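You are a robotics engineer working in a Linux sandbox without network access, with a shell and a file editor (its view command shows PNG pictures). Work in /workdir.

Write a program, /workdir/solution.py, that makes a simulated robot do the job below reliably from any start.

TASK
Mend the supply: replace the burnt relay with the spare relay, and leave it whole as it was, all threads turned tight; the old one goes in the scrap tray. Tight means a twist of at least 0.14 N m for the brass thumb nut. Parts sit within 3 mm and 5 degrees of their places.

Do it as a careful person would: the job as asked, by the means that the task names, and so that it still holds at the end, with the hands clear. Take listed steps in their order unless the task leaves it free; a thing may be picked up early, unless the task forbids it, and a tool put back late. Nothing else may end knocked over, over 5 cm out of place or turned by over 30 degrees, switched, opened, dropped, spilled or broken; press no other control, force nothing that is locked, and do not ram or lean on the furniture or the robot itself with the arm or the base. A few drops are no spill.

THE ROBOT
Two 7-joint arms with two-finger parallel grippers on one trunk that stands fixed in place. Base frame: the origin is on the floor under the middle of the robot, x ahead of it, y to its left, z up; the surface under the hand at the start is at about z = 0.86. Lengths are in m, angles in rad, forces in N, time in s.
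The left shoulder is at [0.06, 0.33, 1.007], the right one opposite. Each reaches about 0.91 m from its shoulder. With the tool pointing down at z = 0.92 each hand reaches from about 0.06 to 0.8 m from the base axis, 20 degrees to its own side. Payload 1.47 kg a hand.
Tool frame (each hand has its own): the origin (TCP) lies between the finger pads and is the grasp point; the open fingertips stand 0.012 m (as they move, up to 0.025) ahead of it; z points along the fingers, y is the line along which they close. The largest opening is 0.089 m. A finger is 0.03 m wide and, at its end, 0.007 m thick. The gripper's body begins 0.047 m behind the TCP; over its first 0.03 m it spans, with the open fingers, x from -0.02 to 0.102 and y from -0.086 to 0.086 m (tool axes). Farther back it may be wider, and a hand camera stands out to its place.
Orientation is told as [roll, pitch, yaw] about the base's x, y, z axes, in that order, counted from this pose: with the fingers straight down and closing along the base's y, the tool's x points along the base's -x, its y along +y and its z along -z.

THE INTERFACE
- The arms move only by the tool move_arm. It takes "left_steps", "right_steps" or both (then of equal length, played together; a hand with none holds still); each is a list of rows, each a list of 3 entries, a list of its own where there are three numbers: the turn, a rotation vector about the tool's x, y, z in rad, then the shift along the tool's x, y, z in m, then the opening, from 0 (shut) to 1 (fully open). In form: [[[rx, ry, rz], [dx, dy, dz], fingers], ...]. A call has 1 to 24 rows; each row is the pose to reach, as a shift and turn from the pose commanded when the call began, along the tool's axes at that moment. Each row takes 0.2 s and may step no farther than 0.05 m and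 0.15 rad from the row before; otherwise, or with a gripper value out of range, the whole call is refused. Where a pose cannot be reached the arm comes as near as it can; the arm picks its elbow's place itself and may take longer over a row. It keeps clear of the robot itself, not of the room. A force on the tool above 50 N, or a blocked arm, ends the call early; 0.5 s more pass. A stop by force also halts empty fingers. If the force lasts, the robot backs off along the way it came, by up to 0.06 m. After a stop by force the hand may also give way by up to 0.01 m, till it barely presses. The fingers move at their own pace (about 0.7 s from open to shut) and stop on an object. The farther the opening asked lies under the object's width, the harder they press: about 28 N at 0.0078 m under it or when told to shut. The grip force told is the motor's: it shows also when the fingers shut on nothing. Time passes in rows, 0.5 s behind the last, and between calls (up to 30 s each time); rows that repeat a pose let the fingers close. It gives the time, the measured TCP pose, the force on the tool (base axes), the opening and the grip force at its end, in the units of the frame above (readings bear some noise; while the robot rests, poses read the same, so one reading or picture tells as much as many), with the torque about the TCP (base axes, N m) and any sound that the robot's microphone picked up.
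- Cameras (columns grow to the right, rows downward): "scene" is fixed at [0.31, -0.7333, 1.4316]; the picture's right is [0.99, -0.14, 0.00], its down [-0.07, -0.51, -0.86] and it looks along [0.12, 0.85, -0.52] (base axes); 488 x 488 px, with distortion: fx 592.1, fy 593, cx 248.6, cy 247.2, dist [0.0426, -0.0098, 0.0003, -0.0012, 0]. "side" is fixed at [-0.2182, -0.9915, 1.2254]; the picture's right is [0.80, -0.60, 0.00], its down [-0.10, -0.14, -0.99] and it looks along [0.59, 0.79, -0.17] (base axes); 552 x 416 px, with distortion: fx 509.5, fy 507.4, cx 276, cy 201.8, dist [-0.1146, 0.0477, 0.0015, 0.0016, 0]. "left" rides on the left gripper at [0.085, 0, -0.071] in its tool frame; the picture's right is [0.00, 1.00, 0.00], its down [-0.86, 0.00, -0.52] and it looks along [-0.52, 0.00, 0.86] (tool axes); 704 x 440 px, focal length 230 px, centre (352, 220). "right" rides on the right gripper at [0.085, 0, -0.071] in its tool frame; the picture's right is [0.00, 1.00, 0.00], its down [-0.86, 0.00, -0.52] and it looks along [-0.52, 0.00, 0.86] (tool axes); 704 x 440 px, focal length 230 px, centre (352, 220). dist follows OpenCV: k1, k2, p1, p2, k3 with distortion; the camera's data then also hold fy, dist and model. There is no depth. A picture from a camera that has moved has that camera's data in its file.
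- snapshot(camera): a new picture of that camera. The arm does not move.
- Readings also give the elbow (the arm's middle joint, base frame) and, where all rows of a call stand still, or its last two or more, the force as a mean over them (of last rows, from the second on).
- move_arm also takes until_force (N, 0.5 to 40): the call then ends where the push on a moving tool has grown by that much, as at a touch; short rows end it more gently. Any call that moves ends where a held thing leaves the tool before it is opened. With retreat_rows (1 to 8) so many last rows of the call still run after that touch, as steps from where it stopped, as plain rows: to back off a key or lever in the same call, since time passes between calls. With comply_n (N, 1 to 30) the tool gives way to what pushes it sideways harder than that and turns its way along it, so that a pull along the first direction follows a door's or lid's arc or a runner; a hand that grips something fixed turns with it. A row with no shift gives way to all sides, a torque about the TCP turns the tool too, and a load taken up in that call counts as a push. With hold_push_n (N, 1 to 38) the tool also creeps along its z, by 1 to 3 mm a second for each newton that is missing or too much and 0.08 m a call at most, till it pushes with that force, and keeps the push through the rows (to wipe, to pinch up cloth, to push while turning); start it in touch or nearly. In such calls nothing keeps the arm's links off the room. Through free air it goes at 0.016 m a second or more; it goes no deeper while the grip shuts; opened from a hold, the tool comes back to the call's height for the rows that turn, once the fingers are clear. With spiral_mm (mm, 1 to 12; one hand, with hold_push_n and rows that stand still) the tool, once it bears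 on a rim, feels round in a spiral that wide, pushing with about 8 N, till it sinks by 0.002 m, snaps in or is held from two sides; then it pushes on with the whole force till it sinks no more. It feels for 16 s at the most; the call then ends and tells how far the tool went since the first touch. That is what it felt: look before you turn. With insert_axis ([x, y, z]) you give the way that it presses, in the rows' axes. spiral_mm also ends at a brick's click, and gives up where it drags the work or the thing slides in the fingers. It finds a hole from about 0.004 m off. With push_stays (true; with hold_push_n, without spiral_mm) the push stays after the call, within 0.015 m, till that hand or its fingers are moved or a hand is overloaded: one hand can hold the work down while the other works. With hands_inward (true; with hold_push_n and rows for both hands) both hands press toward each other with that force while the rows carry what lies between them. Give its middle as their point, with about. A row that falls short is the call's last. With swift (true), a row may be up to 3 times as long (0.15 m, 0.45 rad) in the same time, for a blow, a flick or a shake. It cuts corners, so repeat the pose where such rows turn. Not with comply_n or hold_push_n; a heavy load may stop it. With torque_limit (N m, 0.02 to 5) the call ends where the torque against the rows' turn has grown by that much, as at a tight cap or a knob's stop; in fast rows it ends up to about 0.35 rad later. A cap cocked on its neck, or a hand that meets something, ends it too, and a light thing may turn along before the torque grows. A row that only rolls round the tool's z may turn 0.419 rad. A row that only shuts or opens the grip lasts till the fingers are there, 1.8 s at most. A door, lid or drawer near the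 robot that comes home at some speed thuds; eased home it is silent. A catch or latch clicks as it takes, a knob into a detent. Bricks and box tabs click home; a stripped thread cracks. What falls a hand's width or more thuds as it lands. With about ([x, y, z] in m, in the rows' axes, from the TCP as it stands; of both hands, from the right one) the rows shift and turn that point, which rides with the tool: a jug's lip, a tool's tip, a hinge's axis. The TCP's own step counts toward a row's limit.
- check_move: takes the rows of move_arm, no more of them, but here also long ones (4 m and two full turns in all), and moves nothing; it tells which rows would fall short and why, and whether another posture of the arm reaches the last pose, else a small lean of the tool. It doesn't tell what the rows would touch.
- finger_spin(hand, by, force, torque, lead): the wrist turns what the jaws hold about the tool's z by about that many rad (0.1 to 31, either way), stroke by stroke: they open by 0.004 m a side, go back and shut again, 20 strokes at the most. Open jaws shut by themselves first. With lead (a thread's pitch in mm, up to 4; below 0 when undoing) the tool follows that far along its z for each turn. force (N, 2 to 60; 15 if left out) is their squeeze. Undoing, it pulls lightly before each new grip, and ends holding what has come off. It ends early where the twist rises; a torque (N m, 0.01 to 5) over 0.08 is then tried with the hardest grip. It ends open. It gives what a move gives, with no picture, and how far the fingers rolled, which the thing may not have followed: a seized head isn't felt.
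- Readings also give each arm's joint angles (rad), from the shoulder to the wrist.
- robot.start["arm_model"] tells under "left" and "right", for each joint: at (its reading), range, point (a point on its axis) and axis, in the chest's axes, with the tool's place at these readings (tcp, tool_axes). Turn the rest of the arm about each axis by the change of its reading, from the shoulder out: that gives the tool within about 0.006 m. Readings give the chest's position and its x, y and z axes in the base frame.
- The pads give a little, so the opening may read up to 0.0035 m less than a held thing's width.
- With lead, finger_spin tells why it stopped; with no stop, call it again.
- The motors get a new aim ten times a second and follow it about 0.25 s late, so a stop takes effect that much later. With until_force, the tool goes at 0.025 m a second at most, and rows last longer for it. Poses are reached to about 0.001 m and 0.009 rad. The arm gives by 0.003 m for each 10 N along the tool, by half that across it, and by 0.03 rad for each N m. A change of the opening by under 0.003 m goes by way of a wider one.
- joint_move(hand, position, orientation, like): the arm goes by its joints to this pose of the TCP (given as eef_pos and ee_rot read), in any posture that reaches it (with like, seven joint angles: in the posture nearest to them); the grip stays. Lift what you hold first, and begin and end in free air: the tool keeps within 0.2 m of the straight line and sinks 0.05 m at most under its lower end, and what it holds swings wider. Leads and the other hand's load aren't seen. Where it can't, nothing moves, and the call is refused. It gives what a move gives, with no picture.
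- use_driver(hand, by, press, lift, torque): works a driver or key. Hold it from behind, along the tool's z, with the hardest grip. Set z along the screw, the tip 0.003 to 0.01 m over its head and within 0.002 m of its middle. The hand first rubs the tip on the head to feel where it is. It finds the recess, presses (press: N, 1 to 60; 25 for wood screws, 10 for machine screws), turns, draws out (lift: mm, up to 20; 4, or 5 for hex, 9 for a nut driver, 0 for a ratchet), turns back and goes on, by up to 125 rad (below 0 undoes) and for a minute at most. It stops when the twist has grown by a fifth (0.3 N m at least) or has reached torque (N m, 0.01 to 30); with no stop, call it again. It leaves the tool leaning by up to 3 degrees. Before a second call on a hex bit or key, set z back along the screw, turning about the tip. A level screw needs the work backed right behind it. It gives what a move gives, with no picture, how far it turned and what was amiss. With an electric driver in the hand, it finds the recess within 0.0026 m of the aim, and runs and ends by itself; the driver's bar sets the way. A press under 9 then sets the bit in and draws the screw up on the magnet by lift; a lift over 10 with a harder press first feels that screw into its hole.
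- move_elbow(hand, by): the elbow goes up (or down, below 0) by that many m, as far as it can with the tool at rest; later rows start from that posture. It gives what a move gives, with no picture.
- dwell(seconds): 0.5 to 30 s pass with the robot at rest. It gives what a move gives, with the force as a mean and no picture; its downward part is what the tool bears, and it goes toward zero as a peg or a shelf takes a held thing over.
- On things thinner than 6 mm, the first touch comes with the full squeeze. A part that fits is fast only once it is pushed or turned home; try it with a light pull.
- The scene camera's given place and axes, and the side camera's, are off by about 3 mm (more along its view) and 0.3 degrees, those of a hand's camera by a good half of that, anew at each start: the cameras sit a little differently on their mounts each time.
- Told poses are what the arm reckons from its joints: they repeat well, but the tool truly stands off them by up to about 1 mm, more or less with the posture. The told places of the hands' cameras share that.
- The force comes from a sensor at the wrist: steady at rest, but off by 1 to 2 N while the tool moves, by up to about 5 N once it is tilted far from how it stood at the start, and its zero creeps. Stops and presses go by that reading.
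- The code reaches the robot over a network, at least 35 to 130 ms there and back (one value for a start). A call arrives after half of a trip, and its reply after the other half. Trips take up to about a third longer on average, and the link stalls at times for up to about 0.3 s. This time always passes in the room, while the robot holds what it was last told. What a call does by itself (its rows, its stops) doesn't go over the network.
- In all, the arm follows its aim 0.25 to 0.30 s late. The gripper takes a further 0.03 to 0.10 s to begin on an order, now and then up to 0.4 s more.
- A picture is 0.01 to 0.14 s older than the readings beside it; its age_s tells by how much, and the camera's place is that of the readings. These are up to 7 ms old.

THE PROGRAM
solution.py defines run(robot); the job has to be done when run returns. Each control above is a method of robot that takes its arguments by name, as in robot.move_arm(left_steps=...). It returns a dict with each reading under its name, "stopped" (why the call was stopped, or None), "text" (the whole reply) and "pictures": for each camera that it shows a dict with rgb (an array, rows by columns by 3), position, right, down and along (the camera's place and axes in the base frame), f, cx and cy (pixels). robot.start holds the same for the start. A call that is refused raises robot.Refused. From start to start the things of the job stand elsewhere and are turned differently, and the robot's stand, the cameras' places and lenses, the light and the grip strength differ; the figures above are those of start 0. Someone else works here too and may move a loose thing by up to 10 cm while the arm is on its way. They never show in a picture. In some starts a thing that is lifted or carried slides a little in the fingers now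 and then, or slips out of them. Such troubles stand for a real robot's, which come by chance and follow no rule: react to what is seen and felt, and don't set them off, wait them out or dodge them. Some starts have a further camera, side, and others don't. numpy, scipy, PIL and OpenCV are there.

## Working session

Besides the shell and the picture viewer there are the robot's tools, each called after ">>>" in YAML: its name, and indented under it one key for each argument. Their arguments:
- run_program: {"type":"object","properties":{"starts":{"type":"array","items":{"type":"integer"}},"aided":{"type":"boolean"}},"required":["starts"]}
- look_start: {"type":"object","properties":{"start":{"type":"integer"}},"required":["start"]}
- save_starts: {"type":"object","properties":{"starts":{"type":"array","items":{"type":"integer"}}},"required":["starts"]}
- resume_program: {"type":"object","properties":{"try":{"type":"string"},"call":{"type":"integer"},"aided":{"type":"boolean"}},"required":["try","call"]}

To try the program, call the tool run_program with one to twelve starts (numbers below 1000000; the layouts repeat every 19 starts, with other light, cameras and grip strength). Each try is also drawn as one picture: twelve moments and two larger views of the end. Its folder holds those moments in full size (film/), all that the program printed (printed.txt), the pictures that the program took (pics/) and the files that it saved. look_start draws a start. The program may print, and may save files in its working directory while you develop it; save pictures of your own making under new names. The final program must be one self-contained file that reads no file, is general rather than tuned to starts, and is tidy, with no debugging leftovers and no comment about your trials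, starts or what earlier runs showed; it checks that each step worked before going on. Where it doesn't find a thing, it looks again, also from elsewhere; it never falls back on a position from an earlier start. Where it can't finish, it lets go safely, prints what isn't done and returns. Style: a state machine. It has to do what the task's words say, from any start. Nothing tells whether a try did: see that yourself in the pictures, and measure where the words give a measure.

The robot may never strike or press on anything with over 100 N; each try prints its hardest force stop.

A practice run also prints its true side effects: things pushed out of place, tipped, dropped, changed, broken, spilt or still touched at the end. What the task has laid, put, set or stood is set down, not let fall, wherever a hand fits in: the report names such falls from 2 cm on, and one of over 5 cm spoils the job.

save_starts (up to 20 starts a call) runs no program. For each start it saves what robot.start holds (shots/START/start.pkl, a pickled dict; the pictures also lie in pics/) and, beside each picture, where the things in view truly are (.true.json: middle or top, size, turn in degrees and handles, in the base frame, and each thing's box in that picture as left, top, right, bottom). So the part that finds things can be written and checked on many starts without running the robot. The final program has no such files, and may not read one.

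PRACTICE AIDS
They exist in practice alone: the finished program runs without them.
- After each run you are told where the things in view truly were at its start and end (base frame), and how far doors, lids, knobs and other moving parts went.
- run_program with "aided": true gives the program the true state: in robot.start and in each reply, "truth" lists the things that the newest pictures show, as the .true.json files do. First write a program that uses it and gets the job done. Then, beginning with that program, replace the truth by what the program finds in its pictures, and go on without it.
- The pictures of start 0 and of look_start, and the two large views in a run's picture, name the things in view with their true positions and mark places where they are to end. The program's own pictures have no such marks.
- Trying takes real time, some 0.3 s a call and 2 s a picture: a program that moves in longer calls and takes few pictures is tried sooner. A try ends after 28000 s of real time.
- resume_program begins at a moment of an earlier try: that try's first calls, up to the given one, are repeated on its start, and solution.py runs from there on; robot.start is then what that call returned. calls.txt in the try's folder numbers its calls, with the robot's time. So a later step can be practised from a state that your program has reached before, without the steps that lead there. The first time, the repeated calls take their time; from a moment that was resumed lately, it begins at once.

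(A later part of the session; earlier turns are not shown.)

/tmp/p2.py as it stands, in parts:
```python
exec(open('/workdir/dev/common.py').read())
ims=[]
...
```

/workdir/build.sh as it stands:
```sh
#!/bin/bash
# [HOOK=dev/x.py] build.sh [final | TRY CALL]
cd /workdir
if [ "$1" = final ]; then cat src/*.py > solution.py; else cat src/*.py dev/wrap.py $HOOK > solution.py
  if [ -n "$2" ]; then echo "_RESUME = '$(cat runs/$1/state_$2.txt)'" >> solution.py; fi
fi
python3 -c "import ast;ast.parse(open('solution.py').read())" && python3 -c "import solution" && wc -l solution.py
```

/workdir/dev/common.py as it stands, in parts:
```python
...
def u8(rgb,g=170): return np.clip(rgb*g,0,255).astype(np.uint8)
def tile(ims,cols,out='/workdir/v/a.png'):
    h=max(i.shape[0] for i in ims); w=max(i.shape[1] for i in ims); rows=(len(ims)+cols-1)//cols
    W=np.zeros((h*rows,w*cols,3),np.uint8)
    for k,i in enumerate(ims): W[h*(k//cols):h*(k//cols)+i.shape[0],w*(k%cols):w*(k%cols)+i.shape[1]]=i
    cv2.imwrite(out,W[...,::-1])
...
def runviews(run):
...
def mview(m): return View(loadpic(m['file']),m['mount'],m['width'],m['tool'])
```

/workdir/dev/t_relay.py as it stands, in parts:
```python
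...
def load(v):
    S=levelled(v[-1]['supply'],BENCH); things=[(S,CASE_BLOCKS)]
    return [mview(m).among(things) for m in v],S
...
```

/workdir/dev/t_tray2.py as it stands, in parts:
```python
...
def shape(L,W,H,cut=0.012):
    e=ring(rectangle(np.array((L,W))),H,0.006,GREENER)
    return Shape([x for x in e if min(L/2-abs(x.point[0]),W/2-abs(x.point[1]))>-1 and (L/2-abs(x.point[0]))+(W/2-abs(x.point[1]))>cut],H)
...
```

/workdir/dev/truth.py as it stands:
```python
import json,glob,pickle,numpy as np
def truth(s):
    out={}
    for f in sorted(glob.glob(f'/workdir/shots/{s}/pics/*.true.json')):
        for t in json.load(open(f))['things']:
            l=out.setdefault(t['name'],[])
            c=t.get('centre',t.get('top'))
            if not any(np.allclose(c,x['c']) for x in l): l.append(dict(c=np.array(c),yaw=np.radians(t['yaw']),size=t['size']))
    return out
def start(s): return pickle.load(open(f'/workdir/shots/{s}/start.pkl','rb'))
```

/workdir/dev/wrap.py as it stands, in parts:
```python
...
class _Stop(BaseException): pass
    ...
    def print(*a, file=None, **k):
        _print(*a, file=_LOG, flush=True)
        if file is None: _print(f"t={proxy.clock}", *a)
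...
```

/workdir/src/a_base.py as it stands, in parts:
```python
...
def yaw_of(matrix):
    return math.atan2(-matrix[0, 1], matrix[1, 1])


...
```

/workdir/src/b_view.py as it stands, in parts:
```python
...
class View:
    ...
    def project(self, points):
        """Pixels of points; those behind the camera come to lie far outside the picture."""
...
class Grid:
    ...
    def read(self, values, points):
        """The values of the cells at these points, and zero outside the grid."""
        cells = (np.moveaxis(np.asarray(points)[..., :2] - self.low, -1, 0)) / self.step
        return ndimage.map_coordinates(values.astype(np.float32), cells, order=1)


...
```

>>> run_program:
  starts: [98,99,100,101,102,103,104,105,106,107,108,109]
  aided: true

```text
start 98: the program ran to its end; ended at 977 s after 598 calls; force stops 0; side effects: none; picture: runs/044_start98/film.png
truly, at the start (base frame, m): bench supply case middle [0.584, 0.032, 0.898], turned -85.0 degrees; supply cover middle [0.592, 0.033, 0.935], turned -85.0 degrees; spare relay middle [0.607, -0.161, 0.881], turned 65.0 degrees; brass thumb nut middle [0.585, 0.118, 0.933], turned -85.0 degrees; brass thumb nut middle [0.599, -0.053, 0.933], turned -85.0 degrees; scrap top [0.549, 0.28, 0.864], turned -90.0 degrees; scrap tray middle [0.549, 0.28, 0.875], turned -90.0 degrees
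truly, at the end (base frame, m): bench supply case middle [0.581, 0.032, 0.898], turned -86.0 degrees; supply cover middle [0.589, 0.033, 0.935], turned -86.0 degrees; spare relay middle [0.592, -0.003, 0.894], turned 94.0 degrees; brass thumb nut middle [0.583, 0.119, 0.933], turned -102.0 degrees; brass thumb nut middle [0.595, -0.053, 0.933], turned 142.0 degrees; burnt relay middle [0.546, 0.28, 0.885], turned -45.0 degrees; scrap top [0.549, 0.28, 0.864], turned -90.0 degrees; scrap tray middle [0.549, 0.28, 0.875], turned -90.0 degrees
t=232.2 PARK_NUT: the nut slipped out of the fingers.
t=337.8 SCRAP_RELAY: the burnt relay slipped out of the fingers.
t=684.8 A nut is on its seat and bears a twist of 0.21 N m.
t=713.6 START_NUT: the nut slipped out of the fingers.
t=770.3 START_NUT: the nut slipped out of the fingers.
t=962.8 A nut is on its seat and bears a twist of 0.28 N m.
t=977.4 The supply is mended.

start 99: the program ran to its end; ended at 931 s after 549 calls; force stops 0; side effects: none; picture: runs/044_start99/film.png
truly, at the start (base frame, m): bench supply case middle [0.611, -0.101, 0.898], turned -84.0 degrees; supply cover middle [0.618, -0.1, 0.935], turned -84.0 degrees; spare relay middle [0.393, 0.01, 0.881], turned 107.0 degrees; brass thumb nut middle [0.609, -0.015, 0.933], turned -84.0 degrees; brass thumb nut middle [0.628, -0.186, 0.933], turned -84.0 degrees; scrap top [0.499, 0.28, 0.864], turned -90.0 degrees; scrap tray middle [0.499, 0.28, 0.875], turned -90.0 degrees
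truly, at the end (base frame, m): bench supply case middle [0.61, -0.102, 0.898], turned -83.0 degrees; supply cover middle [0.617, -0.1, 0.935], turned -83.0 degrees; spare relay middle [0.622, -0.137, 0.895], turned 97.0 degrees; brass thumb nut middle [0.608, -0.015, 0.933], turned 172.0 degrees; brass thumb nut middle [0.628, -0.186, 0.933], turned 86.0 degrees; burnt relay middle [0.498, 0.28, 0.885], turned -45.0 degrees; scrap top [0.499, 0.28, 0.864], turned -90.0 degrees; scrap tray middle [0.499, 0.28, 0.875], turned -90.0 degrees
t=504.7 FIT_COVER: the cover slipped out of the fingers.
t=758.8 A nut is on its seat and bears a twist of 0.22 N m.
t=910.8 A nut is on its seat and bears a twist of 0.22 N m.
t=930.5 The supply is mended.

start 100: the program ran to its end; ended at 848 s after 519 calls; force stops 0; side effects: none; picture: runs/044_start100/film.png
truly, at the start (base frame, m): bench supply case middle [0.542, -0.014, 0.898], turned -27.0 degrees; supply cover middle [0.545, -0.007, 0.935], turned -27.0 degrees; spare relay middle [0.525, -0.222, 0.881], turned -124.0 degrees; brass thumb nut middle [0.469, 0.032, 0.933], turned -27.0 degrees; brass thumb nut middle [0.622, -0.046, 0.933], turned -27.0 degrees; burnt relay middle [0.577, -0.023, 0.894], turned -27.0 degrees; scrap top [0.499, 0.23, 0.864], turned -90.0 degrees; scrap tray middle [0.499, 0.23, 0.875], turned -90.0 degrees
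truly, at the end (base frame, m): bench supply case middle [0.541, -0.014, 0.898], turned -27.0 degrees; supply cover middle [0.544, -0.006, 0.935], turned -26.0 degrees; spare relay middle [0.577, -0.022, 0.895], turned -27.0 degrees; brass thumb nut middle [0.468, 0.032, 0.933], turned -131.0 degrees; brass thumb nut middle [0.622, -0.045, 0.933], turned 92.0 degrees; burnt relay middle [0.498, 0.231, 0.885], turned -45.0 degrees; scrap top [0.499, 0.23, 0.864], turned -90.0 degrees; scrap tray middle [0.499, 0.23, 0.875], turned -90.0 degrees
t=259.9 PARK_COVER: the cover slipped out of the fingers.
t=631.3 A nut is on its seat and bears a twist of 0.22 N m.
t=657.0 START_NUT: the nut slipped out of the fingers.
t=827.3 A nut is on its seat and bears a twist of 0.21 N m.
t=848.4 The supply is mended.

start 101: the program ran to its end; ended at 834 s after 515 calls; force stops 0; side effects: none; picture: runs/044_start101/film.png
truly, at the start (base frame, m): bench supply case middle [0.57, -0.106, 0.898], turned -116.0 degrees; supply cover middle [0.577, -0.109, 0.935], turned -116.0 degrees; spare relay middle [0.607, -0.345, 0.881], turned 156.0 degrees; brass thumb nut middle [0.614, -0.032, 0.933], turned -116.0 degrees; brass thumb nut middle [0.54, -0.187, 0.933], turned -116.0 degrees; burnt relay middle [0.561, -0.142, 0.894], turned -116.0 degrees; scrap top [0.549, 0.13, 0.864], turned -90.0 degrees; scrap tray middle [0.549, 0.13, 0.875], turned -90.0 degrees
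truly, at the end (base frame, m): bench supply case middle [0.568, -0.106, 0.898], turned -117.0 degrees; supply cover middle [0.575, -0.11, 0.935], turned -117.0 degrees; spare relay middle [0.559, -0.142, 0.894], turned 63.0 degrees; brass thumb nut middle [0.614, -0.033, 0.933], turned 133.0 degrees; brass thumb nut middle [0.536, -0.186, 0.933], turned -15.0 degrees; burnt relay middle [0.548, 0.131, 0.885], turned -90.0 degrees; scrap top [0.549, 0.13, 0.864], turned -90.0 degrees
t=229.5 PARK_NUT: the nut slipped out of the fingers.
t=413.6 FIT_COVER: the fingers did not close on the cover.
t=658.1 A nut is on its seat and bears a twist of 0.22 N m.
t=816.3 A nut is on its seat and bears a twist of 0.29 N m.
t=834.3 The supply is mended.

start 102: the program ran to its end; ended at 772 s after 482 calls; force stops 0; side effects: none; picture: runs/044_start102/film.png
truly, at the start (base frame, m): bench supply case middle [0.561, -0.022, 0.898], turned -74.0 degrees; supply cover middle [0.569, -0.02, 0.935], turned -74.0 degrees; spare relay middle [0.6, -0.184, 0.881], turned 15.0 degrees; brass thumb nut middle [0.546, 0.063, 0.933], turned -74.0 degrees; brass thumb nut middle [0.592, -0.103, 0.933], turned -74.0 degrees; burnt relay middle [0.579, -0.055, 0.894], turned -74.0 degrees; scrap top [0.499, 0.18, 0.864], turned -90.0 degrees; scrap tray middle [0.499, 0.18, 0.875], turned -90.0 degrees
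truly, at the end (base frame, m): bench supply case middle [0.56, -0.023, 0.898], turned -75.0 degrees; supply cover middle [0.568, -0.02, 0.935], turned -75.0 degrees; spare relay middle [0.578, -0.056, 0.894], turned 105.0 degrees; brass thumb nut middle [0.545, 0.062, 0.933], turned -179.0 degrees; brass thumb nut middle [0.591, -0.104, 0.933], turned 118.0 degrees; burnt relay middle [0.502, 0.181, 0.885], turned -45.0 degrees; scrap top [0.499, 0.18, 0.864], turned -90.0 degrees; scrap tray middle [0.499, 0.18, 0.875], turned -90.0 degrees
t=603.2 A nut is on its seat and bears a twist of 0.21 N m.
t=754.1 A nut is on its seat and bears a twist of 0.20 N m.
t=771.9 The supply is mended.

start 103: the program ran to its end; ended at 774 s after 470 calls; force stops 0; side effects: none; picture: runs/044_start103/film.png
truly, at the start (base frame, m): bench supply case middle [0.496, -0.17, 0.898], turned -103.0 degrees; supply cover middle [0.504, -0.172, 0.935], turned -103.0 degrees; spare relay middle [0.47, -0.367, 0.881], turned 94.0 degrees; brass thumb nut middle [0.523, -0.088, 0.933], turned -103.0 degrees; brass thumb nut middle [0.484, -0.256, 0.933], turned -103.0 degrees; scrap top [0.449, 0.13, 0.864], turned -90.0 degrees; scrap tray middle [0.449, 0.13, 0.875], turned -90.0 degrees; supply leaflet middle [0.722, -0.004, 0.993], turned -85.0 degrees
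truly, at the end (base frame, m): bench supply case middle [0.494, -0.169, 0.898], turned -104.0 degrees; supply cover middle [0.501, -0.17, 0.935], turned -104.0 degrees; spare relay middle [0.493, -0.206, 0.894], turned 76.0 degrees; brass thumb nut middle [0.522, -0.088, 0.933], turned 137.0 degrees; brass thumb nut middle [0.481, -0.255, 0.933], turned 109.0 degrees; burnt relay middle [0.449, 0.132, 0.885], turned -45.0 degrees; scrap top [0.449, 0.13, 0.864], turned -90.0 degrees
t=608.4 A nut is on its seat and bears a twist of 0.21 N m.
t=756.2 A nut is on its seat and bears a twist of 0.25 N m.
t=774.0 The supply is mended.

start 104: the program ran to its end; ended at 735 s after 456 calls; force stops 0; side effects: none; picture: runs/044_start104/film.png
truly, at the start (base frame, m): bench supply case middle [0.507, -0.177, 0.898], turned -81.0 degrees; supply cover middle [0.515, -0.176, 0.935], turned -81.0 degrees; spare relay middle [0.461, -0.324, 0.881], turned -24.0 degrees; brass thumb nut middle [0.501, -0.091, 0.933], turned -81.0 degrees; brass thumb nut middle [0.529, -0.261, 0.933], turned -81.0 degrees; burnt relay middle [0.521, -0.212, 0.894], turned -81.0 degrees; scrap top [0.498, 0.06, 0.864], turned 106.0 degrees; scrap tray middle [0.498, 0.06, 0.875], turned 106.0 degrees; supply leaflet middle [0.762, 0.085, 0.993], turned -96.0 degrees
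truly, at the end (base frame, m): bench supply case middle [0.504, -0.178, 0.898], turned -83.0 degrees; supply cover middle [0.512, -0.177, 0.935], turned -83.0 degrees; spare relay middle [0.517, -0.212, 0.894], turned -83.0 degrees; brass thumb nut middle [0.5, -0.091, 0.933], turned 143.0 degrees; brass thumb nut middle [0.523, -0.262, 0.933], turned 41.0 degrees; burnt relay middle [0.499, 0.064, 0.885], turned -45.0 degrees; scrap top [0.498, 0.06, 0.864], turned 106.0 degrees
t=564.5 A nut is on its seat and bears a twist of 0.25 N m.
t=717.1 A nut is on its seat and bears a twist of 0.22 N m.
t=734.8 The supply is mended.

start 105: the program ran to its end; ended at 812 s after 497 calls; force stops 0; side effects: none; picture: runs/044_start105/film.png
truly, at the start (base frame, m): bench supply case middle [0.452, 0.062, 0.898], turned -22.0 degrees; supply cover middle [0.455, 0.069, 0.935], turned -22.0 degrees; spare relay middle [0.34, -0.177, 0.881], turned 102.0 degrees; brass thumb nut middle [0.376, 0.101, 0.933], turned -22.0 degrees; brass thumb nut middle [0.535, 0.037, 0.933], turned -22.0 degrees; scrap top [0.399, 0.28, 0.864], turned -90.0 degrees; scrap tray middle [0.399, 0.28, 0.875], turned -90.0 degrees; supply leaflet middle [0.725, 0.233, 0.993], turned -91.0 degrees
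truly, at the end (base frame, m): bench supply case middle [0.452, 0.061, 0.898], turned -22.0 degrees; supply cover middle [0.454, 0.069, 0.935], turned -22.0 degrees; spare relay middle [0.488, 0.056, 0.894], turned 158.0 degrees; brass thumb nut middle [0.375, 0.101, 0.933], turned -161.0 degrees; brass thumb nut middle [0.535, 0.036, 0.933], turned 148.0 degrees; burnt relay middle [0.399, 0.28, 0.885], turned -45.0 degrees; scrap top [0.399, 0.28, 0.864], turned -90.0 degrees; scrap tray middle [0.399, 0.28, 0.875], turned -90.0 degrees
t=353.8 PLUG_SPARE: the spare relay is not where it was.
t=637.5 A nut is on its seat and bears a twist of 0.20 N m.
t=792.9 A nut is on its seat and bears a twist of 0.21 N m.
t=811.6 The supply is mended.

start 106: the program ran to its end; ended at 829 s after 506 calls; force stops 0; side effects: none; picture: runs/044_start106/film.png
truly, at the start (base frame, m): bench supply case middle [0.591, -0.087, 0.898], turned -110.0 degrees; supply cover middle [0.598, -0.09, 0.935], turned -110.0 degrees; spare relay middle [0.731, -0.086, 0.881], turned -69.0 degrees; brass thumb nut middle [0.628, -0.009, 0.933], turned -110.0 degrees; brass thumb nut middle [0.568, -0.171, 0.933], turned -110.0 degrees; scrap top [0.689, 0.184, 0.864], turned -20.0 degrees; scrap tray middle [0.689, 0.184, 0.875], turned -20.0 degrees
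truly, at the end (base frame, m): bench supply case middle [0.589, -0.087, 0.898], turned -111.0 degrees; supply cover middle [0.598, -0.089, 0.935], turned -111.0 degrees; spare relay middle [0.584, -0.123, 0.894], turned 69.0 degrees; brass thumb nut middle [0.627, -0.009, 0.933], turned 106.0 degrees; brass thumb nut middle [0.566, -0.17, 0.933], turned 118.0 degrees; burnt relay middle [0.689, 0.183, 0.885], turned -45.0 degrees; scrap top [0.689, 0.184, 0.864], turned -20.0 degrees
t=660.6 A nut is on its seat and bears a twist of 0.23 N m.
t=808.4 A nut is on its seat and bears a twist of 0.25 N m.
t=828.9 The supply is mended.

start 107: the program ran to its end; ended at 906 s after 558 calls; force stops 0; side effects: none; picture: runs/044_start107/film.png
truly, at the start (base frame, m): bench supply case middle [0.645, 0.107, 0.898], turned -105.0 degrees; supply cover middle [0.653, 0.105, 0.935], turned -105.0 degrees; spare relay middle [0.628, -0.198, 0.881], turned -42.0 degrees; brass thumb nut middle [0.675, 0.188, 0.933], turned -105.0 degrees; brass thumb nut middle [0.631, 0.022, 0.933], turned -105.0 degrees; scrap top [0.549, 0.33, 0.864], turned -90.0 degrees; scrap tray middle [0.549, 0.33, 0.875], turned -90.0 degrees
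truly, at the end (base frame, m): bench supply case middle [0.643, 0.108, 0.898], turned -106.0 degrees; supply cover middle [0.651, 0.107, 0.935], turned -106.0 degrees; spare relay middle [0.641, 0.071, 0.894], turned -106.0 degrees; brass thumb nut middle [0.674, 0.188, 0.933], turned -20.0 degrees; brass thumb nut middle [0.627, 0.023, 0.933], turned -29.0 degrees; burnt relay middle [0.549, 0.331, 0.885], turned -135.0 degrees; scrap top [0.549, 0.33, 0.864], turned -90.0 degrees; scrap tray middle [0.549, 0.33, 0.875], turned -90.0 degrees
t=234.8 PARK_NUT: the nut slipped out of the fingers.
t=742.8 A nut is on its seat and bears a twist of 0.21 N m.
t=891.5 A nut is on its seat and bears a twist of 0.24 N m.
t=905.6 The supply is mended.

start 108: the program ran to its end; ended at 771 s after 467 calls; force stops 0; side effects: none; picture: runs/044_start108/film.png
truly, at the start (base frame, m): bench supply case middle [0.581, -0.181, 0.898], turned -113.0 degrees; supply cover middle [0.589, -0.184, 0.935], turned -113.0 degrees; spare relay middle [0.434, -0.318, 0.881], turned -94.0 degrees; brass thumb nut middle [0.622, -0.105, 0.933], turned -113.0 degrees; brass thumb nut middle [0.555, -0.263, 0.933], turned -113.0 degrees; burnt relay middle [0.575, -0.217, 0.894], turned -113.0 degrees; scrap top [0.499, 0.13, 0.864], turned -90.0 degrees; scrap tray middle [0.499, 0.13, 0.875], turned -90.0 degrees
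truly, at the end (base frame, m): bench supply case middle [0.579, -0.18, 0.898], turned -114.0 degrees; supply cover middle [0.587, -0.183, 0.935], turned -114.0 degrees; spare relay middle [0.572, -0.216, 0.894], turned -114.0 degrees; brass thumb nut middle [0.622, -0.105, 0.933], turned 111.0 degrees; brass thumb nut middle [0.551, -0.262, 0.933], turned 141.0 degrees; burnt relay middle [0.5, 0.125, 0.885], turned -90.0 degrees; scrap top [0.499, 0.13, 0.864], turned -90.0 degrees
t=216.2 PARK_NUT: the nut slipped out of the fingers.
t=599.1 A nut is on its seat and bears a twist of 0.27 N m.
t=752.4 A nut is on its seat and bears a twist of 0.22 N m.
t=770.8 The supply is mended.

start 109: the program ran to its end; ended at 997 s after 599 calls; force stops 0; side effects: none; picture: runs/044_start109/film.png
truly, at the start (base frame, m): bench supply case middle [0.503, 0.03, 0.898], turned -68.0 degrees; supply cover middle [0.51, 0.033, 0.935], turned -68.0 degrees; spare relay middle [0.492, -0.117, 0.881], turned 98.0 degrees; brass thumb nut middle [0.479, 0.113, 0.933], turned -68.0 degrees; brass thumb nut middle [0.542, -0.047, 0.933], turned -68.0 degrees; scrap top [0.449, 0.23, 0.864], turned -90.0 degrees; scrap tray middle [0.449, 0.23, 0.875], turned -90.0 degrees
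truly, at the end (base frame, m): bench supply case middle [0.499, 0.031, 0.898], turned -70.0 degrees; supply cover middle [0.506, 0.033, 0.935], turned -70.0 degrees; spare relay middle [0.519, 0.0, 0.894], turned 110.0 degrees; brass thumb nut middle [0.478, 0.114, 0.933], turned 172.0 degrees; brass thumb nut middle [0.536, -0.047, 0.933], turned 118.0 degrees; burnt relay middle [0.448, 0.23, 0.885], turned -45.0 degrees; scrap top [0.449, 0.23, 0.864], turned -90.0 degrees; scrap tray middle [0.449, 0.23, 0.875], turned -90.0 degrees
t=383.5 PLUG_SPARE: the spare relay slipped out of the fingers.
t=458.9 PLUG_SPARE: the spare relay slipped out of the fingers.
t=597.8 FIT_COVER: the cover slipped out of the fingers.
t=829.0 A nut is on its seat and bears a twist of 0.21 N m.
t=978.1 A nut is on its seat and bears a twist of 0.28 N m.
t=996.9 The supply is mended.
```

```bash
cd /workdir && cp -r src old/src_044 && ./build.sh final && awk 'length>100{print FILENAME": "FNR": "length}' solution.py; grep -n "open(\|truth\|debug" solution.py
```

```text
2160 solution.py
```

>>> run_program:
  starts: [110,111,112,113,114,115,116,117,118,119,120,121]

```text
start 110: the program ran to its end; ended at 733 s after 457 calls; force stops 0; side effects: none; picture: runs/045_start110/film.png
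truly, at the start (base frame, m): bench supply case middle [0.465, -0.158, 0.898], turned -51.0 degrees; supply cover middle [0.471, -0.153, 0.935], turned -51.0 degrees; spare relay middle [0.434, -0.361, 0.881], turned -58.0 degrees; brass thumb nut middle [0.417, -0.086, 0.933], turned -51.0 degrees; brass thumb nut middle [0.526, -0.219, 0.933], turned -51.0 degrees; scrap top [0.449, 0.13, 0.864], turned -90.0 degrees; scrap tray middle [0.449, 0.13, 0.875], turned -90.0 degrees
truly, at the end (base frame, m): bench supply case middle [0.465, -0.159, 0.898], turned -51.0 degrees; supply cover middle [0.472, -0.154, 0.935], turned -51.0 degrees; spare relay middle [0.494, -0.182, 0.894], turned -51.0 degrees; brass thumb nut middle [0.417, -0.087, 0.933], turned -177.0 degrees; brass thumb nut middle [0.525, -0.221, 0.933], turned 117.0 degrees; burnt relay middle [0.448, 0.13, 0.885], turned 0.0 degrees; scrap top [0.449, 0.13, 0.864], turned -90.0 degrees
A nut is on its seat and bears a twist of 0.23 N m.
A nut is on its seat and bears a twist of 0.21 N m.
The supply is mended.

start 111: the program ran to its end; ended at 838 s after 511 calls; force stops 0; side effects: none; picture: runs/045_start111/film.png
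truly, at the start (base frame, m): bench supply case middle [0.528, 0.025, 0.898], turned -60.0 degrees; supply cover middle [0.535, 0.029, 0.935], turned -60.0 degrees; spare relay middle [0.619, -0.222, 0.881], turned -117.0 degrees; brass thumb nut middle [0.492, 0.103, 0.933], turned -60.0 degrees; brass thumb nut middle [0.577, -0.046, 0.933], turned -60.0 degrees; burnt relay middle [0.552, -0.003, 0.894], turned -60.0 degrees; scrap top [0.499, 0.33, 0.864], turned -90.0 degrees; scrap tray middle [0.499, 0.33, 0.875], turned -90.0 degrees
truly, at the end (base frame, m): bench supply case middle [0.526, 0.024, 0.898], turned -61.0 degrees; supply cover middle [0.534, 0.028, 0.935], turned -61.0 degrees; spare relay middle [0.551, -0.004, 0.894], turned -61.0 degrees; brass thumb nut middle [0.492, 0.103, 0.933], turned -168.0 degrees; brass thumb nut middle [0.575, -0.048, 0.933], turned 102.0 degrees; burnt relay middle [0.499, 0.33, 0.885], turned -45.0 degrees; scrap top [0.499, 0.33, 0.864], turned -90.0 degrees; scrap tray middle [0.499, 0.33, 0.875], turned -90.0 degrees
A nut is on its seat and bears a twist of 0.26 N m.
START_NUT: the fingers did not close on the nut.
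A nut is on its seat and bears a twist of 0.23 N m.
The supply is mended.

start 112: the program ran to its end; ended at 792 s after 476 calls; force stops 0; side effects: none; picture: runs/045_start112/film.png
truly, at the start (base frame, m): bench supply case middle [0.543, -0.058, 0.898], turned -111.0 degrees; supply cover middle [0.55, -0.061, 0.935], turned -111.0 degrees; spare relay middle [0.579, -0.277, 0.881], turned -13.0 degrees; brass thumb nut middle [0.581, 0.019, 0.933], turned -111.0 degrees; brass thumb nut middle [0.519, -0.142, 0.933], turned -111.0 degrees; scrap top [0.499, 0.23, 0.864], turned -90.0 degrees; scrap tray middle [0.499, 0.23, 0.875], turned -90.0 degrees
truly, at the end (base frame, m): bench supply case middle [0.542, -0.059, 0.898], turned -112.0 degrees; supply cover middle [0.549, -0.061, 0.935], turned -111.0 degrees; spare relay middle [0.536, -0.095, 0.894], turned -112.0 degrees; brass thumb nut middle [0.581, 0.018, 0.933], turned 140.0 degrees; brass thumb nut middle [0.517, -0.141, 0.933], turned 117.0 degrees; burnt relay middle [0.5, 0.229, 0.885], turned -135.0 degrees; scrap top [0.499, 0.23, 0.864], turned -90.0 degrees; scrap tray middle [0.499, 0.23, 0.875], turned -90.0 degrees
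A nut is on its seat and bears a twist of 0.22 N m.
A nut is on its seat and bears a twist of 0.22 N m.
The supply is mended.

start 113: the program ran to its end; ended at 795 s after 461 calls; force stops 0; side effects: none; picture: runs/045_start113/film.png
truly, at the start (base frame, m): bench supply case middle [0.48, -0.033, 0.898], turned -80.0 degrees; supply cover middle [0.488, -0.031, 0.935], turned -80.0 degrees; spare relay middle [0.418, -0.2, 0.881], turned 167.0 degrees; brass thumb nut middle [0.473, 0.053, 0.933], turned -80.0 degrees; brass thumb nut middle [0.503, -0.116, 0.933], turned -80.0 degrees; burnt relay middle [0.494, -0.067, 0.894], turned -80.0 degrees; scrap top [0.399, 0.18, 0.864], turned -90.0 degrees; scrap tray middle [0.399, 0.18, 0.875], turned -90.0 degrees
truly, at the end (base frame, m): bench supply case middle [0.478, -0.033, 0.898], turned -81.0 degrees; supply cover middle [0.486, -0.031, 0.935], turned -80.0 degrees; spare relay middle [0.492, -0.067, 0.894], turned 99.0 degrees; brass thumb nut middle [0.472, 0.053, 0.933], turned 172.0 degrees; brass thumb nut middle [0.5, -0.117, 0.933], turned 111.0 degrees; burnt relay middle [0.396, 0.18, 0.885], turned -45.0 degrees; scrap top [0.399, 0.18, 0.864], turned -90.0 degrees; scrap tray middle [0.399, 0.18, 0.875], turned -90.0 degrees
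A nut is on its seat and bears a twist of 0.30 N m.
A nut is on its seat and bears a twist of 0.24 N m.
The supply is mended.

start 114: the program ran to its end; ended at 949 s after 565 calls; force stops 0; side effects: none; picture: runs/045_start114/film.png
truly, at the start (base frame, m): bench supply case middle [0.492, -0.072, 0.898], turned -112.0 degrees; supply cover middle [0.499, -0.075, 0.935], turned -112.0 degrees; spare relay middle [0.47, -0.222, 0.881], turned 164.0 degrees; brass thumb nut middle [0.531, 0.005, 0.933], turned -112.0 degrees; brass thumb nut middle [0.467, -0.155, 0.933], turned -112.0 degrees; scrap top [0.399, 0.13, 0.864], turned -90.0 degrees; scrap tray middle [0.399, 0.13, 0.875], turned -90.0 degrees; supply leaflet middle [0.746, 0.048, 0.993], turned -91.0 degrees
truly, at the end (base frame, m): bench supply case middle [0.491, -0.072, 0.898], turned -112.0 degrees; supply cover middle [0.498, -0.075, 0.935], turned -112.0 degrees; spare relay middle [0.486, -0.109, 0.894], turned 68.0 degrees; brass thumb nut middle [0.531, 0.004, 0.933], turned 139.0 degrees; brass thumb nut middle [0.467, -0.155, 0.933], turned -11.0 degrees; burnt relay middle [0.4, 0.136, 0.885], turned -90.0 degrees; scrap top [0.399, 0.13, 0.864], turned -90.0 degrees
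A nut is on its seat and bears a twist of 0.23 N m.
START_NUT: the nut slipped out of the fingers.
A nut is on its seat and bears a twist of 0.28 N m.
The supply is mended.

start 115: the program ran to its end; ended at 1013 s after 610 calls; force stops 0; side effects: none; picture: runs/045_start115/film.png
truly, at the start (base frame, m): bench supply case middle [0.553, 0.047, 0.898], turned -97.0 degrees; supply cover middle [0.561, 0.046, 0.935], turned -97.0 degrees; spare relay middle [0.547, 0.198, 0.881], turned -158.0 degrees; brass thumb nut middle [0.571, 0.132, 0.933], turned -97.0 degrees; brass thumb nut middle [0.551, -0.039, 0.933], turned -97.0 degrees; scrap top [0.449, 0.33, 0.864], turned -90.0 degrees; scrap tray middle [0.449, 0.33, 0.875], turned -90.0 degrees
truly, at the end (base frame, m): bench supply case middle [0.552, 0.047, 0.898], turned -97.0 degrees; supply cover middle [0.56, 0.046, 0.935], turned -97.0 degrees; spare relay middle [0.556, 0.01, 0.894], turned 84.0 degrees; brass thumb nut middle [0.571, 0.131, 0.933], turned 87.0 degrees; brass thumb nut middle [0.55, -0.039, 0.933], turned 157.0 degrees; burnt relay middle [0.449, 0.33, 0.885], turned -45.0 degrees; scrap top [0.449, 0.33, 0.864], turned -90.0 degrees; scrap tray middle [0.449, 0.33, 0.875], turned -90.0 degrees
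PARK_NUT: the nut slipped out of the fingers.
PLUG_SPARE: the spare relay is not where it was.
A nut is on its seat and bears a twist of 0.23 N m.
A nut is on its seat and bears a twist of 0.24 N m.
The supply is mended.

start 116: the program ran to its end; ended at 898 s after 542 calls; force stops 0; side effects: none; picture: runs/045_start116/film.png
truly, at the start (base frame, m): bench supply case middle [0.64, -0.042, 0.898], turned -104.0 degrees; supply cover middle [0.647, -0.044, 0.935], turned -104.0 degrees; spare relay middle [0.674, -0.328, 0.881], turned -143.0 degrees; brass thumb nut middle [0.668, 0.039, 0.933], turned -104.0 degrees; brass thumb nut middle [0.627, -0.128, 0.933], turned -104.0 degrees; scrap top [0.599, 0.18, 0.864], turned -90.0 degrees; scrap tray middle [0.599, 0.18, 0.875], turned -90.0 degrees
truly, at the end (base frame, m): bench supply case middle [0.639, -0.042, 0.898], turned -104.0 degrees; supply cover middle [0.646, -0.044, 0.935], turned -103.0 degrees; spare relay middle [0.639, -0.079, 0.894], turned -104.0 degrees; brass thumb nut middle [0.667, 0.039, 0.933], turned 82.0 degrees; brass thumb nut middle [0.626, -0.128, 0.933], turned 124.0 degrees; burnt relay middle [0.598, 0.181, 0.885], turned -90.0 degrees; scrap top [0.599, 0.18, 0.864], turned -90.0 degrees
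PLUG_SPARE: the fingers did not close on the spare relay.
A nut is on its seat and bears a twist of 0.20 N m.
A nut is on its seat and bears a twist of 0.20 N m.
The supply is mended.

start 117: the program ran to its end; ended at 889 s after 503 calls; force stops 0; side effects: none; picture: runs/045_start117/film.png
truly, at the start (base frame, m): bench supply case middle [0.584, 0.032, 0.898], turned -85.0 degrees; supply cover middle [0.592, 0.033, 0.935], turned -85.0 degrees; spare relay middle [0.607, -0.161, 0.881], turned 65.0 degrees; brass thumb nut middle [0.585, 0.118, 0.933], turned -85.0 degrees; brass thumb nut middle [0.599, -0.053, 0.933], turned -85.0 degrees; scrap top [0.549, 0.28, 0.864], turned -90.0 degrees; scrap tray middle [0.549, 0.28, 0.875], turned -90.0 degrees
truly, at the end (base frame, m): bench supply case middle [0.584, 0.032, 0.898], turned -85.0 degrees; supply cover middle [0.592, 0.033, 0.935], turned -85.0 degrees; spare relay middle [0.595, -0.003, 0.894], turned 94.0 degrees; brass thumb nut middle [0.585, 0.119, 0.933], turned 68.0 degrees; brass thumb nut middle [0.598, -0.053, 0.933], turned 146.0 degrees; burnt relay middle [0.55, 0.28, 0.885], turned -45.0 degrees; scrap top [0.549, 0.28, 0.864], turned -90.0 degrees; scrap tray middle [0.549, 0.28, 0.875], turned -90.0 degrees
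A nut is on its seat and bears a twist of 0.23 N m.
A nut is on its seat and bears a twist of 0.24 N m.
The supply is mended.

start 118: the program ran to its end; ended at 824 s after 487 calls; force stops 0; side effects: none; picture: runs/045_start118/film.png
truly, at the start (base frame, m): bench supply case middle [0.611, -0.101, 0.898], turned -84.0 degrees; supply cover middle [0.618, -0.1, 0.935], turned -84.0 degrees; spare relay middle [0.393, 0.01, 0.881], turned 107.0 degrees; brass thumb nut middle [0.609, -0.015, 0.933], turned -84.0 degrees; brass thumb nut middle [0.628, -0.186, 0.933], turned -84.0 degrees; scrap top [0.499, 0.28, 0.864], turned -90.0 degrees; scrap tray middle [0.499, 0.28, 0.875], turned -90.0 degrees
truly, at the end (base frame, m): bench supply case middle [0.609, -0.102, 0.898], turned -84.0 degrees; supply cover middle [0.617, -0.101, 0.935], turned -84.0 degrees; spare relay middle [0.62, -0.137, 0.894], turned 96.0 degrees; brass thumb nut middle [0.609, -0.015, 0.933], turned 153.0 degrees; brass thumb nut middle [0.626, -0.186, 0.933], turned 83.0 degrees; burnt relay middle [0.499, 0.28, 0.885], turned -45.0 degrees; scrap top [0.499, 0.28, 0.864], turned -90.0 degrees; scrap tray middle [0.499, 0.28, 0.875], turned -90.0 degrees
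A nut is on its seat and bears a twist of 0.26 N m.
A nut is on its seat and bears a twist of 0.24 N m.
The supply is mended.

start 119: the program ran to its end; ended at 808 s after 481 calls; force stops 0; side effects: none; picture: runs/045_start119/film.png
truly, at the start (base frame, m): bench supply case middle [0.542, -0.014, 0.898], turned -27.0 degrees; supply cover middle [0.545, -0.007, 0.935], turned -27.0 degrees; spare relay middle [0.525, -0.222, 0.881], turned -124.0 degrees; brass thumb nut middle [0.469, 0.032, 0.933], turned -27.0 degrees; brass thumb nut middle [0.622, -0.046, 0.933], turned -27.0 degrees; burnt relay middle [0.577, -0.023, 0.894], turned -27.0 degrees; scrap top [0.499, 0.23, 0.864], turned -90.0 degrees; scrap tray middle [0.499, 0.23, 0.875], turned -90.0 degrees
truly, at the end (base frame, m): bench supply case middle [0.541, -0.014, 0.898], turned -27.0 degrees; supply cover middle [0.545, -0.008, 0.935], turned -27.0 degrees; spare relay middle [0.577, -0.023, 0.894], turned -27.0 degrees; brass thumb nut middle [0.468, 0.032, 0.933], turned -148.0 degrees; brass thumb nut middle [0.621, -0.047, 0.933], turned 141.0 degrees; burnt relay middle [0.499, 0.231, 0.885], turned -45.0 degrees; scrap top [0.499, 0.23, 0.864], turned -90.0 degrees; scrap tray middle [0.499, 0.23, 0.875], turned -90.0 degrees
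A nut is on its seat and bears a twist of 0.22 N m.
A nut is on its seat and bears a twist of 0.24 N m.
The supply is mended.

start 120: the program ran to its end; ended at 784 s after 462 calls; force stops 0; side effects: none; picture: runs/045_start120/film.png
truly, at the start (base frame, m): bench supply case middle [0.57, -0.106, 0.898], turned -116.0 degrees; supply cover middle [0.577, -0.109, 0.935], turned -116.0 degrees; spare relay middle [0.607, -0.345, 0.881], turned 156.0 degrees; brass thumb nut middle [0.614, -0.032, 0.933], turned -116.0 degrees; brass thumb nut middle [0.54, -0.187, 0.933], turned -116.0 degrees; burnt relay middle [0.561, -0.142, 0.894], turned -116.0 degrees; scrap top [0.549, 0.13, 0.864], turned -90.0 degrees; scrap tray middle [0.549, 0.13, 0.875], turned -90.0 degrees
truly, at the end (base frame, m): bench supply case middle [0.57, -0.106, 0.898], turned -116.0 degrees; supply cover middle [0.578, -0.109, 0.935], turned -116.0 degrees; spare relay middle [0.562, -0.141, 0.895], turned 64.0 degrees; brass thumb nut middle [0.615, -0.032, 0.933], turned 132.0 degrees; brass thumb nut middle [0.539, -0.186, 0.933], turned 72.0 degrees; burnt relay middle [0.55, 0.129, 0.885], turned -90.0 degrees; scrap top [0.549, 0.13, 0.864], turned -90.0 degrees
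A nut is on its seat and bears a twist of 0.24 N m.
A nut is on its seat and bears a twist of 0.20 N m.
The supply is mended.

start 121: the program ran to its end; ended at 792 s after 478 calls; force stops 0; side effects: none; picture: runs/045_start121/film.png
truly, at the start (base frame, m): bench supply case middle [0.561, -0.022, 0.898], turned -74.0 degrees; supply cover middle [0.569, -0.02, 0.935], turned -74.0 degrees; spare relay middle [0.6, -0.184, 0.881], turned 15.0 degrees; brass thumb nut middle [0.546, 0.063, 0.933], turned -74.0 degrees; brass thumb nut middle [0.592, -0.103, 0.933], turned -74.0 degrees; burnt relay middle [0.579, -0.055, 0.894], turned -74.0 degrees; scrap top [0.499, 0.18, 0.864], turned -90.0 degrees; scrap tray middle [0.499, 0.18, 0.875], turned -90.0 degrees
truly, at the end (base frame, m): bench supply case middle [0.558, -0.022, 0.898], turned -76.0 degrees; supply cover middle [0.566, -0.02, 0.935], turned -76.0 degrees; spare relay middle [0.574, -0.054, 0.894], turned 103.0 degrees; brass thumb nut middle [0.545, 0.064, 0.933], turned 158.0 degrees; brass thumb nut middle [0.586, -0.103, 0.933], turned 85.0 degrees; burnt relay middle [0.498, 0.18, 0.885], turned -45.0 degrees; scrap top [0.499, 0.18, 0.864], turned -90.0 degrees; scrap tray middle [0.499, 0.18, 0.875], turned -90.0 degrees
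A nut is on its seat and bears a twist of 0.24 N m.
A nut is on its seat and bears a twist of 0.27 N m.
The supply is mended.
```

```bash
cd /workdir && cp solution.py old/solution_045.py && ls runs/045_start114; cat runs/045_start114/printed.txt
```

```text
calls.txt
film
film.png
pics
printed.txt
solution.py
A nut is on its seat and bears a twist of 0.23 N m.
START_NUT: the nut slipped out of the fingers.
A nut is on its seat and bears a twist of 0.28 N m.
The supply is mended.
```

View /workdir/runs/045_start114/film.png

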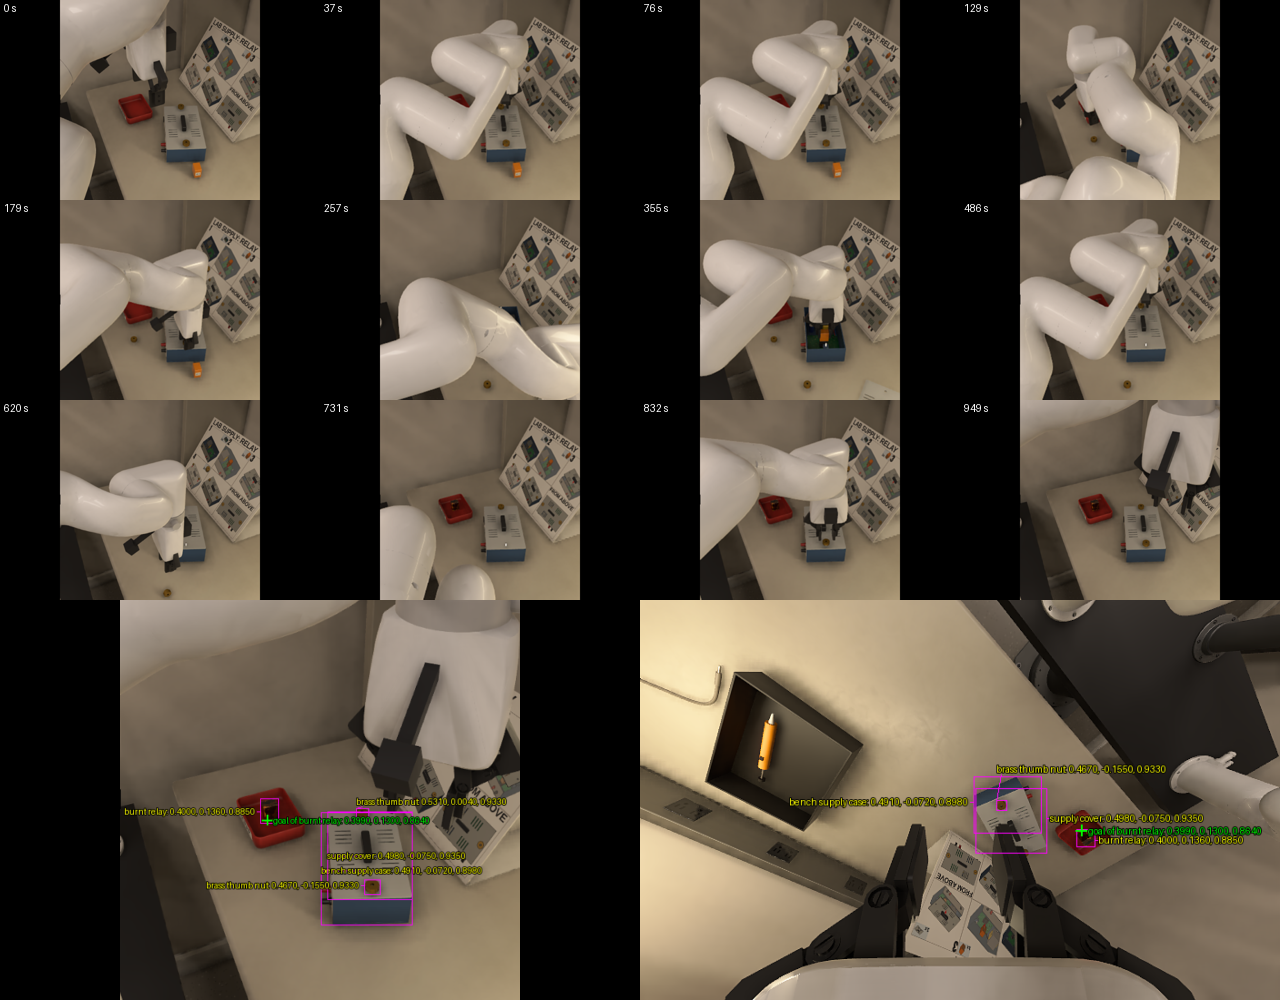

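```bash
cd /workdir && cat > /tmp/lf.py <<'E'
exec(open('dev/common.py').read())
best=[]
for s in range(19):
    for f in glob.glob(f'shots/{s}/pics/*.true.json'):
        for t in json.load(open(f))['things']:
            if t['name']=='supply leaflet' and 'box' in t:
                l,tp,r,b=t['box']; best.append(((r-l)*(b-tp),f,t['box']))
best.sort(reverse=True)
ims=[]
for a,f,(l,t,r,b) in best[:4]:
    im=cv2.imread(f.replace('.true.json','.png'))[max(t,0):b,max(l,0):r,::-1]; k=750/max(im.shape[:2])
    ims.append(cv2.resize(im,None,fx=k,fy=k,interpolation=cv2.INTER_CUBIC)); print(f)
tile(ims,2)
E
python3 /tmp/lf.py; cat /tmp/p2.py
```

```text
shots/0/pics/000_scene.true.json
shots/15/pics/000_scene.true.json
shots/15/pics/000_side.true.json
shots/15/pics/000_right.true.json
exec(open('/workdir/dev/common.py').read())
ims=[]
for run in sys.argv[2:]:
  ms=[m for m in runviews(run) if m['state']=='RECOVER' and m['part']==sys.argv[1]][1:5]
  for m in ms:
    v=mview(m); c=v.project(np.array([m['truth'][sys.argv[1]][0][0]]))[0].astype(int)
    im=u8(np.maximum(v.rgb,0)**0.7); im=np.pad(im,((100,100),(100,100),(0,0)))[c[1]+100-55:c[1]+155,c[0]+100-55:c[0]+155]
    ims.append(cv2.resize(im,None,fx=3,fy=3,interpolation=cv2.INTER_CUBIC))
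tile(ims,4)
```

View /workdir/v/a.png

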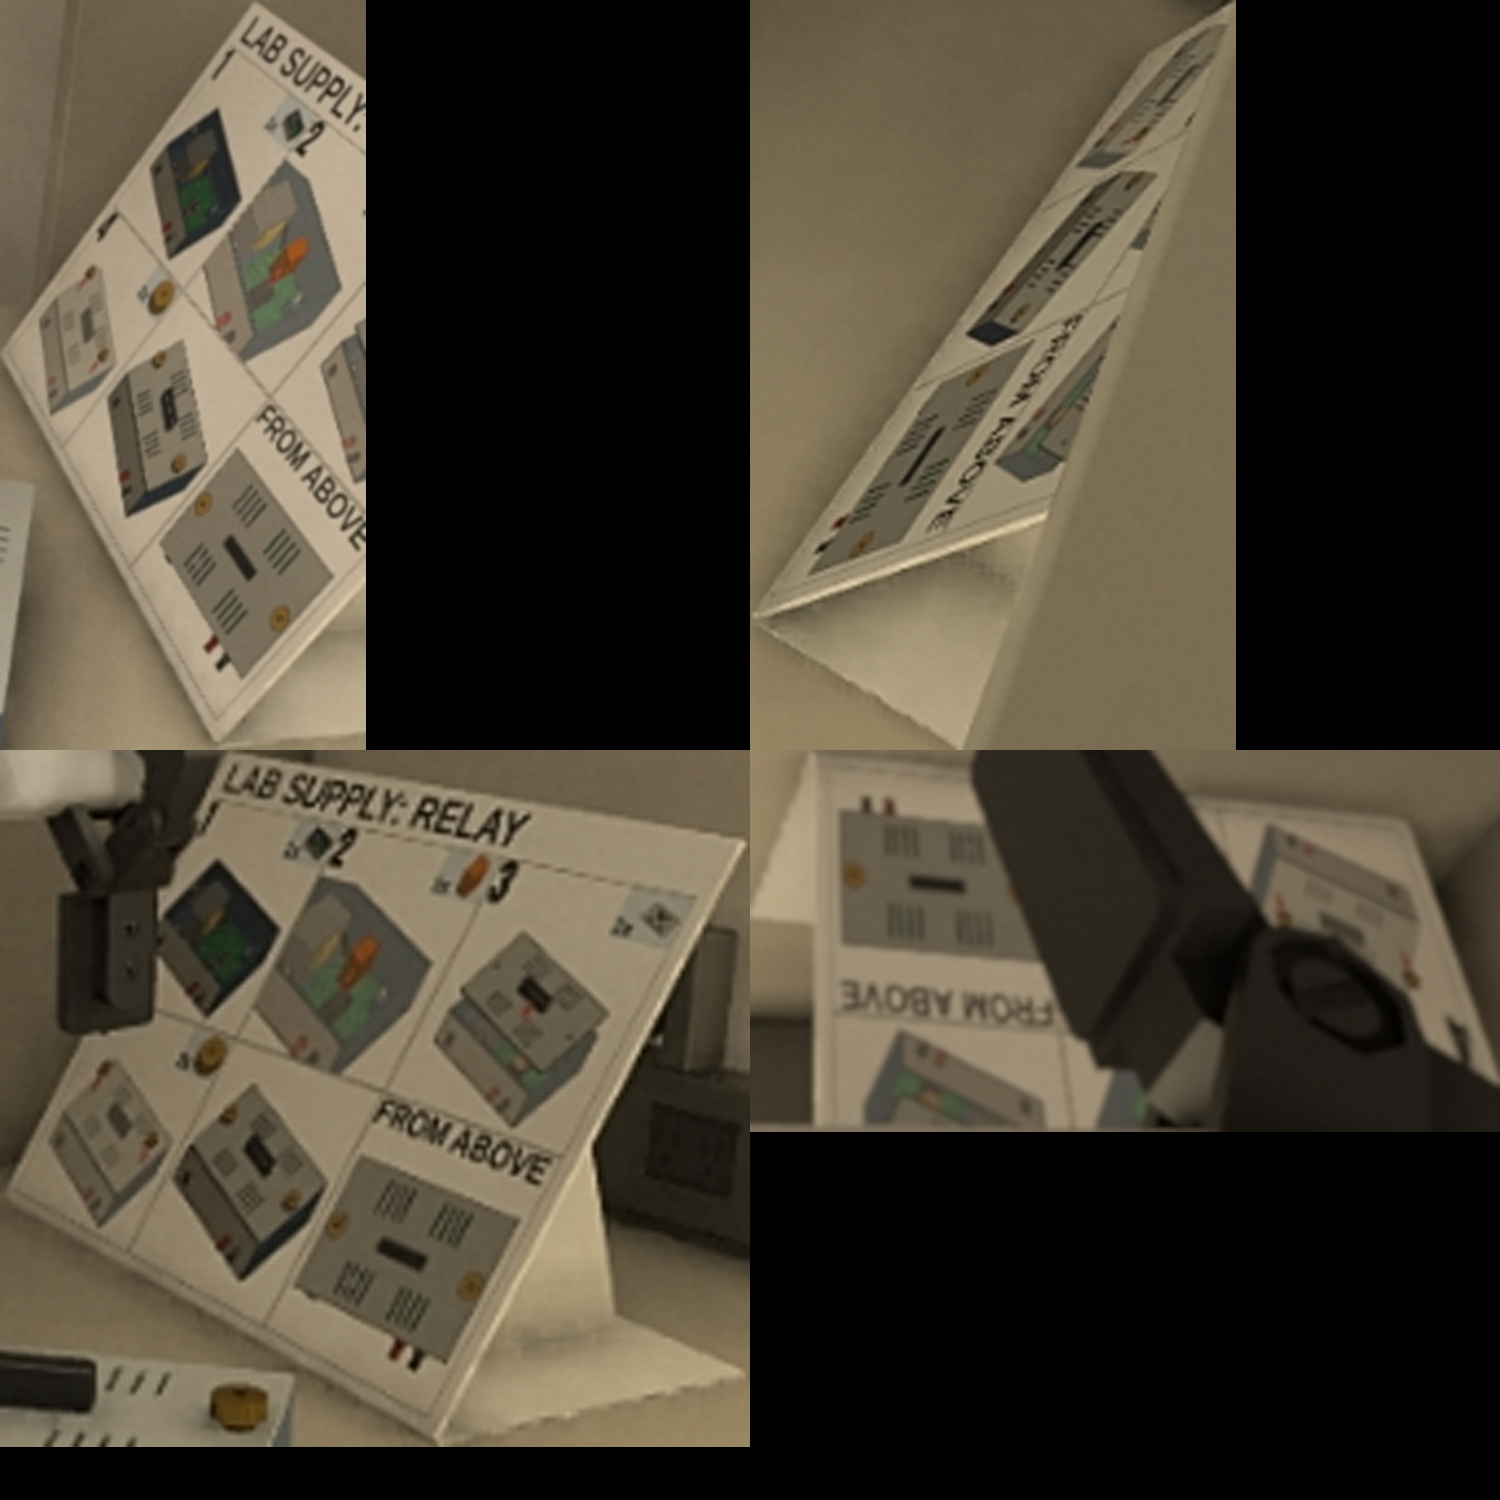

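```bash
cd /workdir && cat > /tmp/p3.py <<'E'
exec(open('/workdir/dev/common.py').read())
ims=[]
for run in sorted(glob.glob('runs/044*')):
  ms=[m for m in runviews(os.path.basename(run)) if m['state']=='PLUG_SPARE' and not m['load'] and m['tool'][2,3]<0.98][:1]
  for m in ms:
    v=mview(m); t=m['truth']['spare relay'][0]; c=v.project(np.array([t[0]]))[0].astype(int)
    im=u8(np.maximum(v.rgb,0)**0.7); im=np.pad(im,((100,100),(100,100),(0,0)))[c[1]+100-55:c[1]+155,c[0]+100-55:c[0]+155]
    im=cv2.resize(im,None,fx=3,fy=3,interpolation=cv2.INTER_CUBIC)
    rel=(np.degrees(yaw_of(m['tool']))-t[1])%360
    cv2.putText(im,f"{rel:.0f}",(5,20),0,0.7,(0,0,255),2); ims.append(im)
tile(ims,4)
E
python3 /tmp/p3.py
```

```text
(no output)
```

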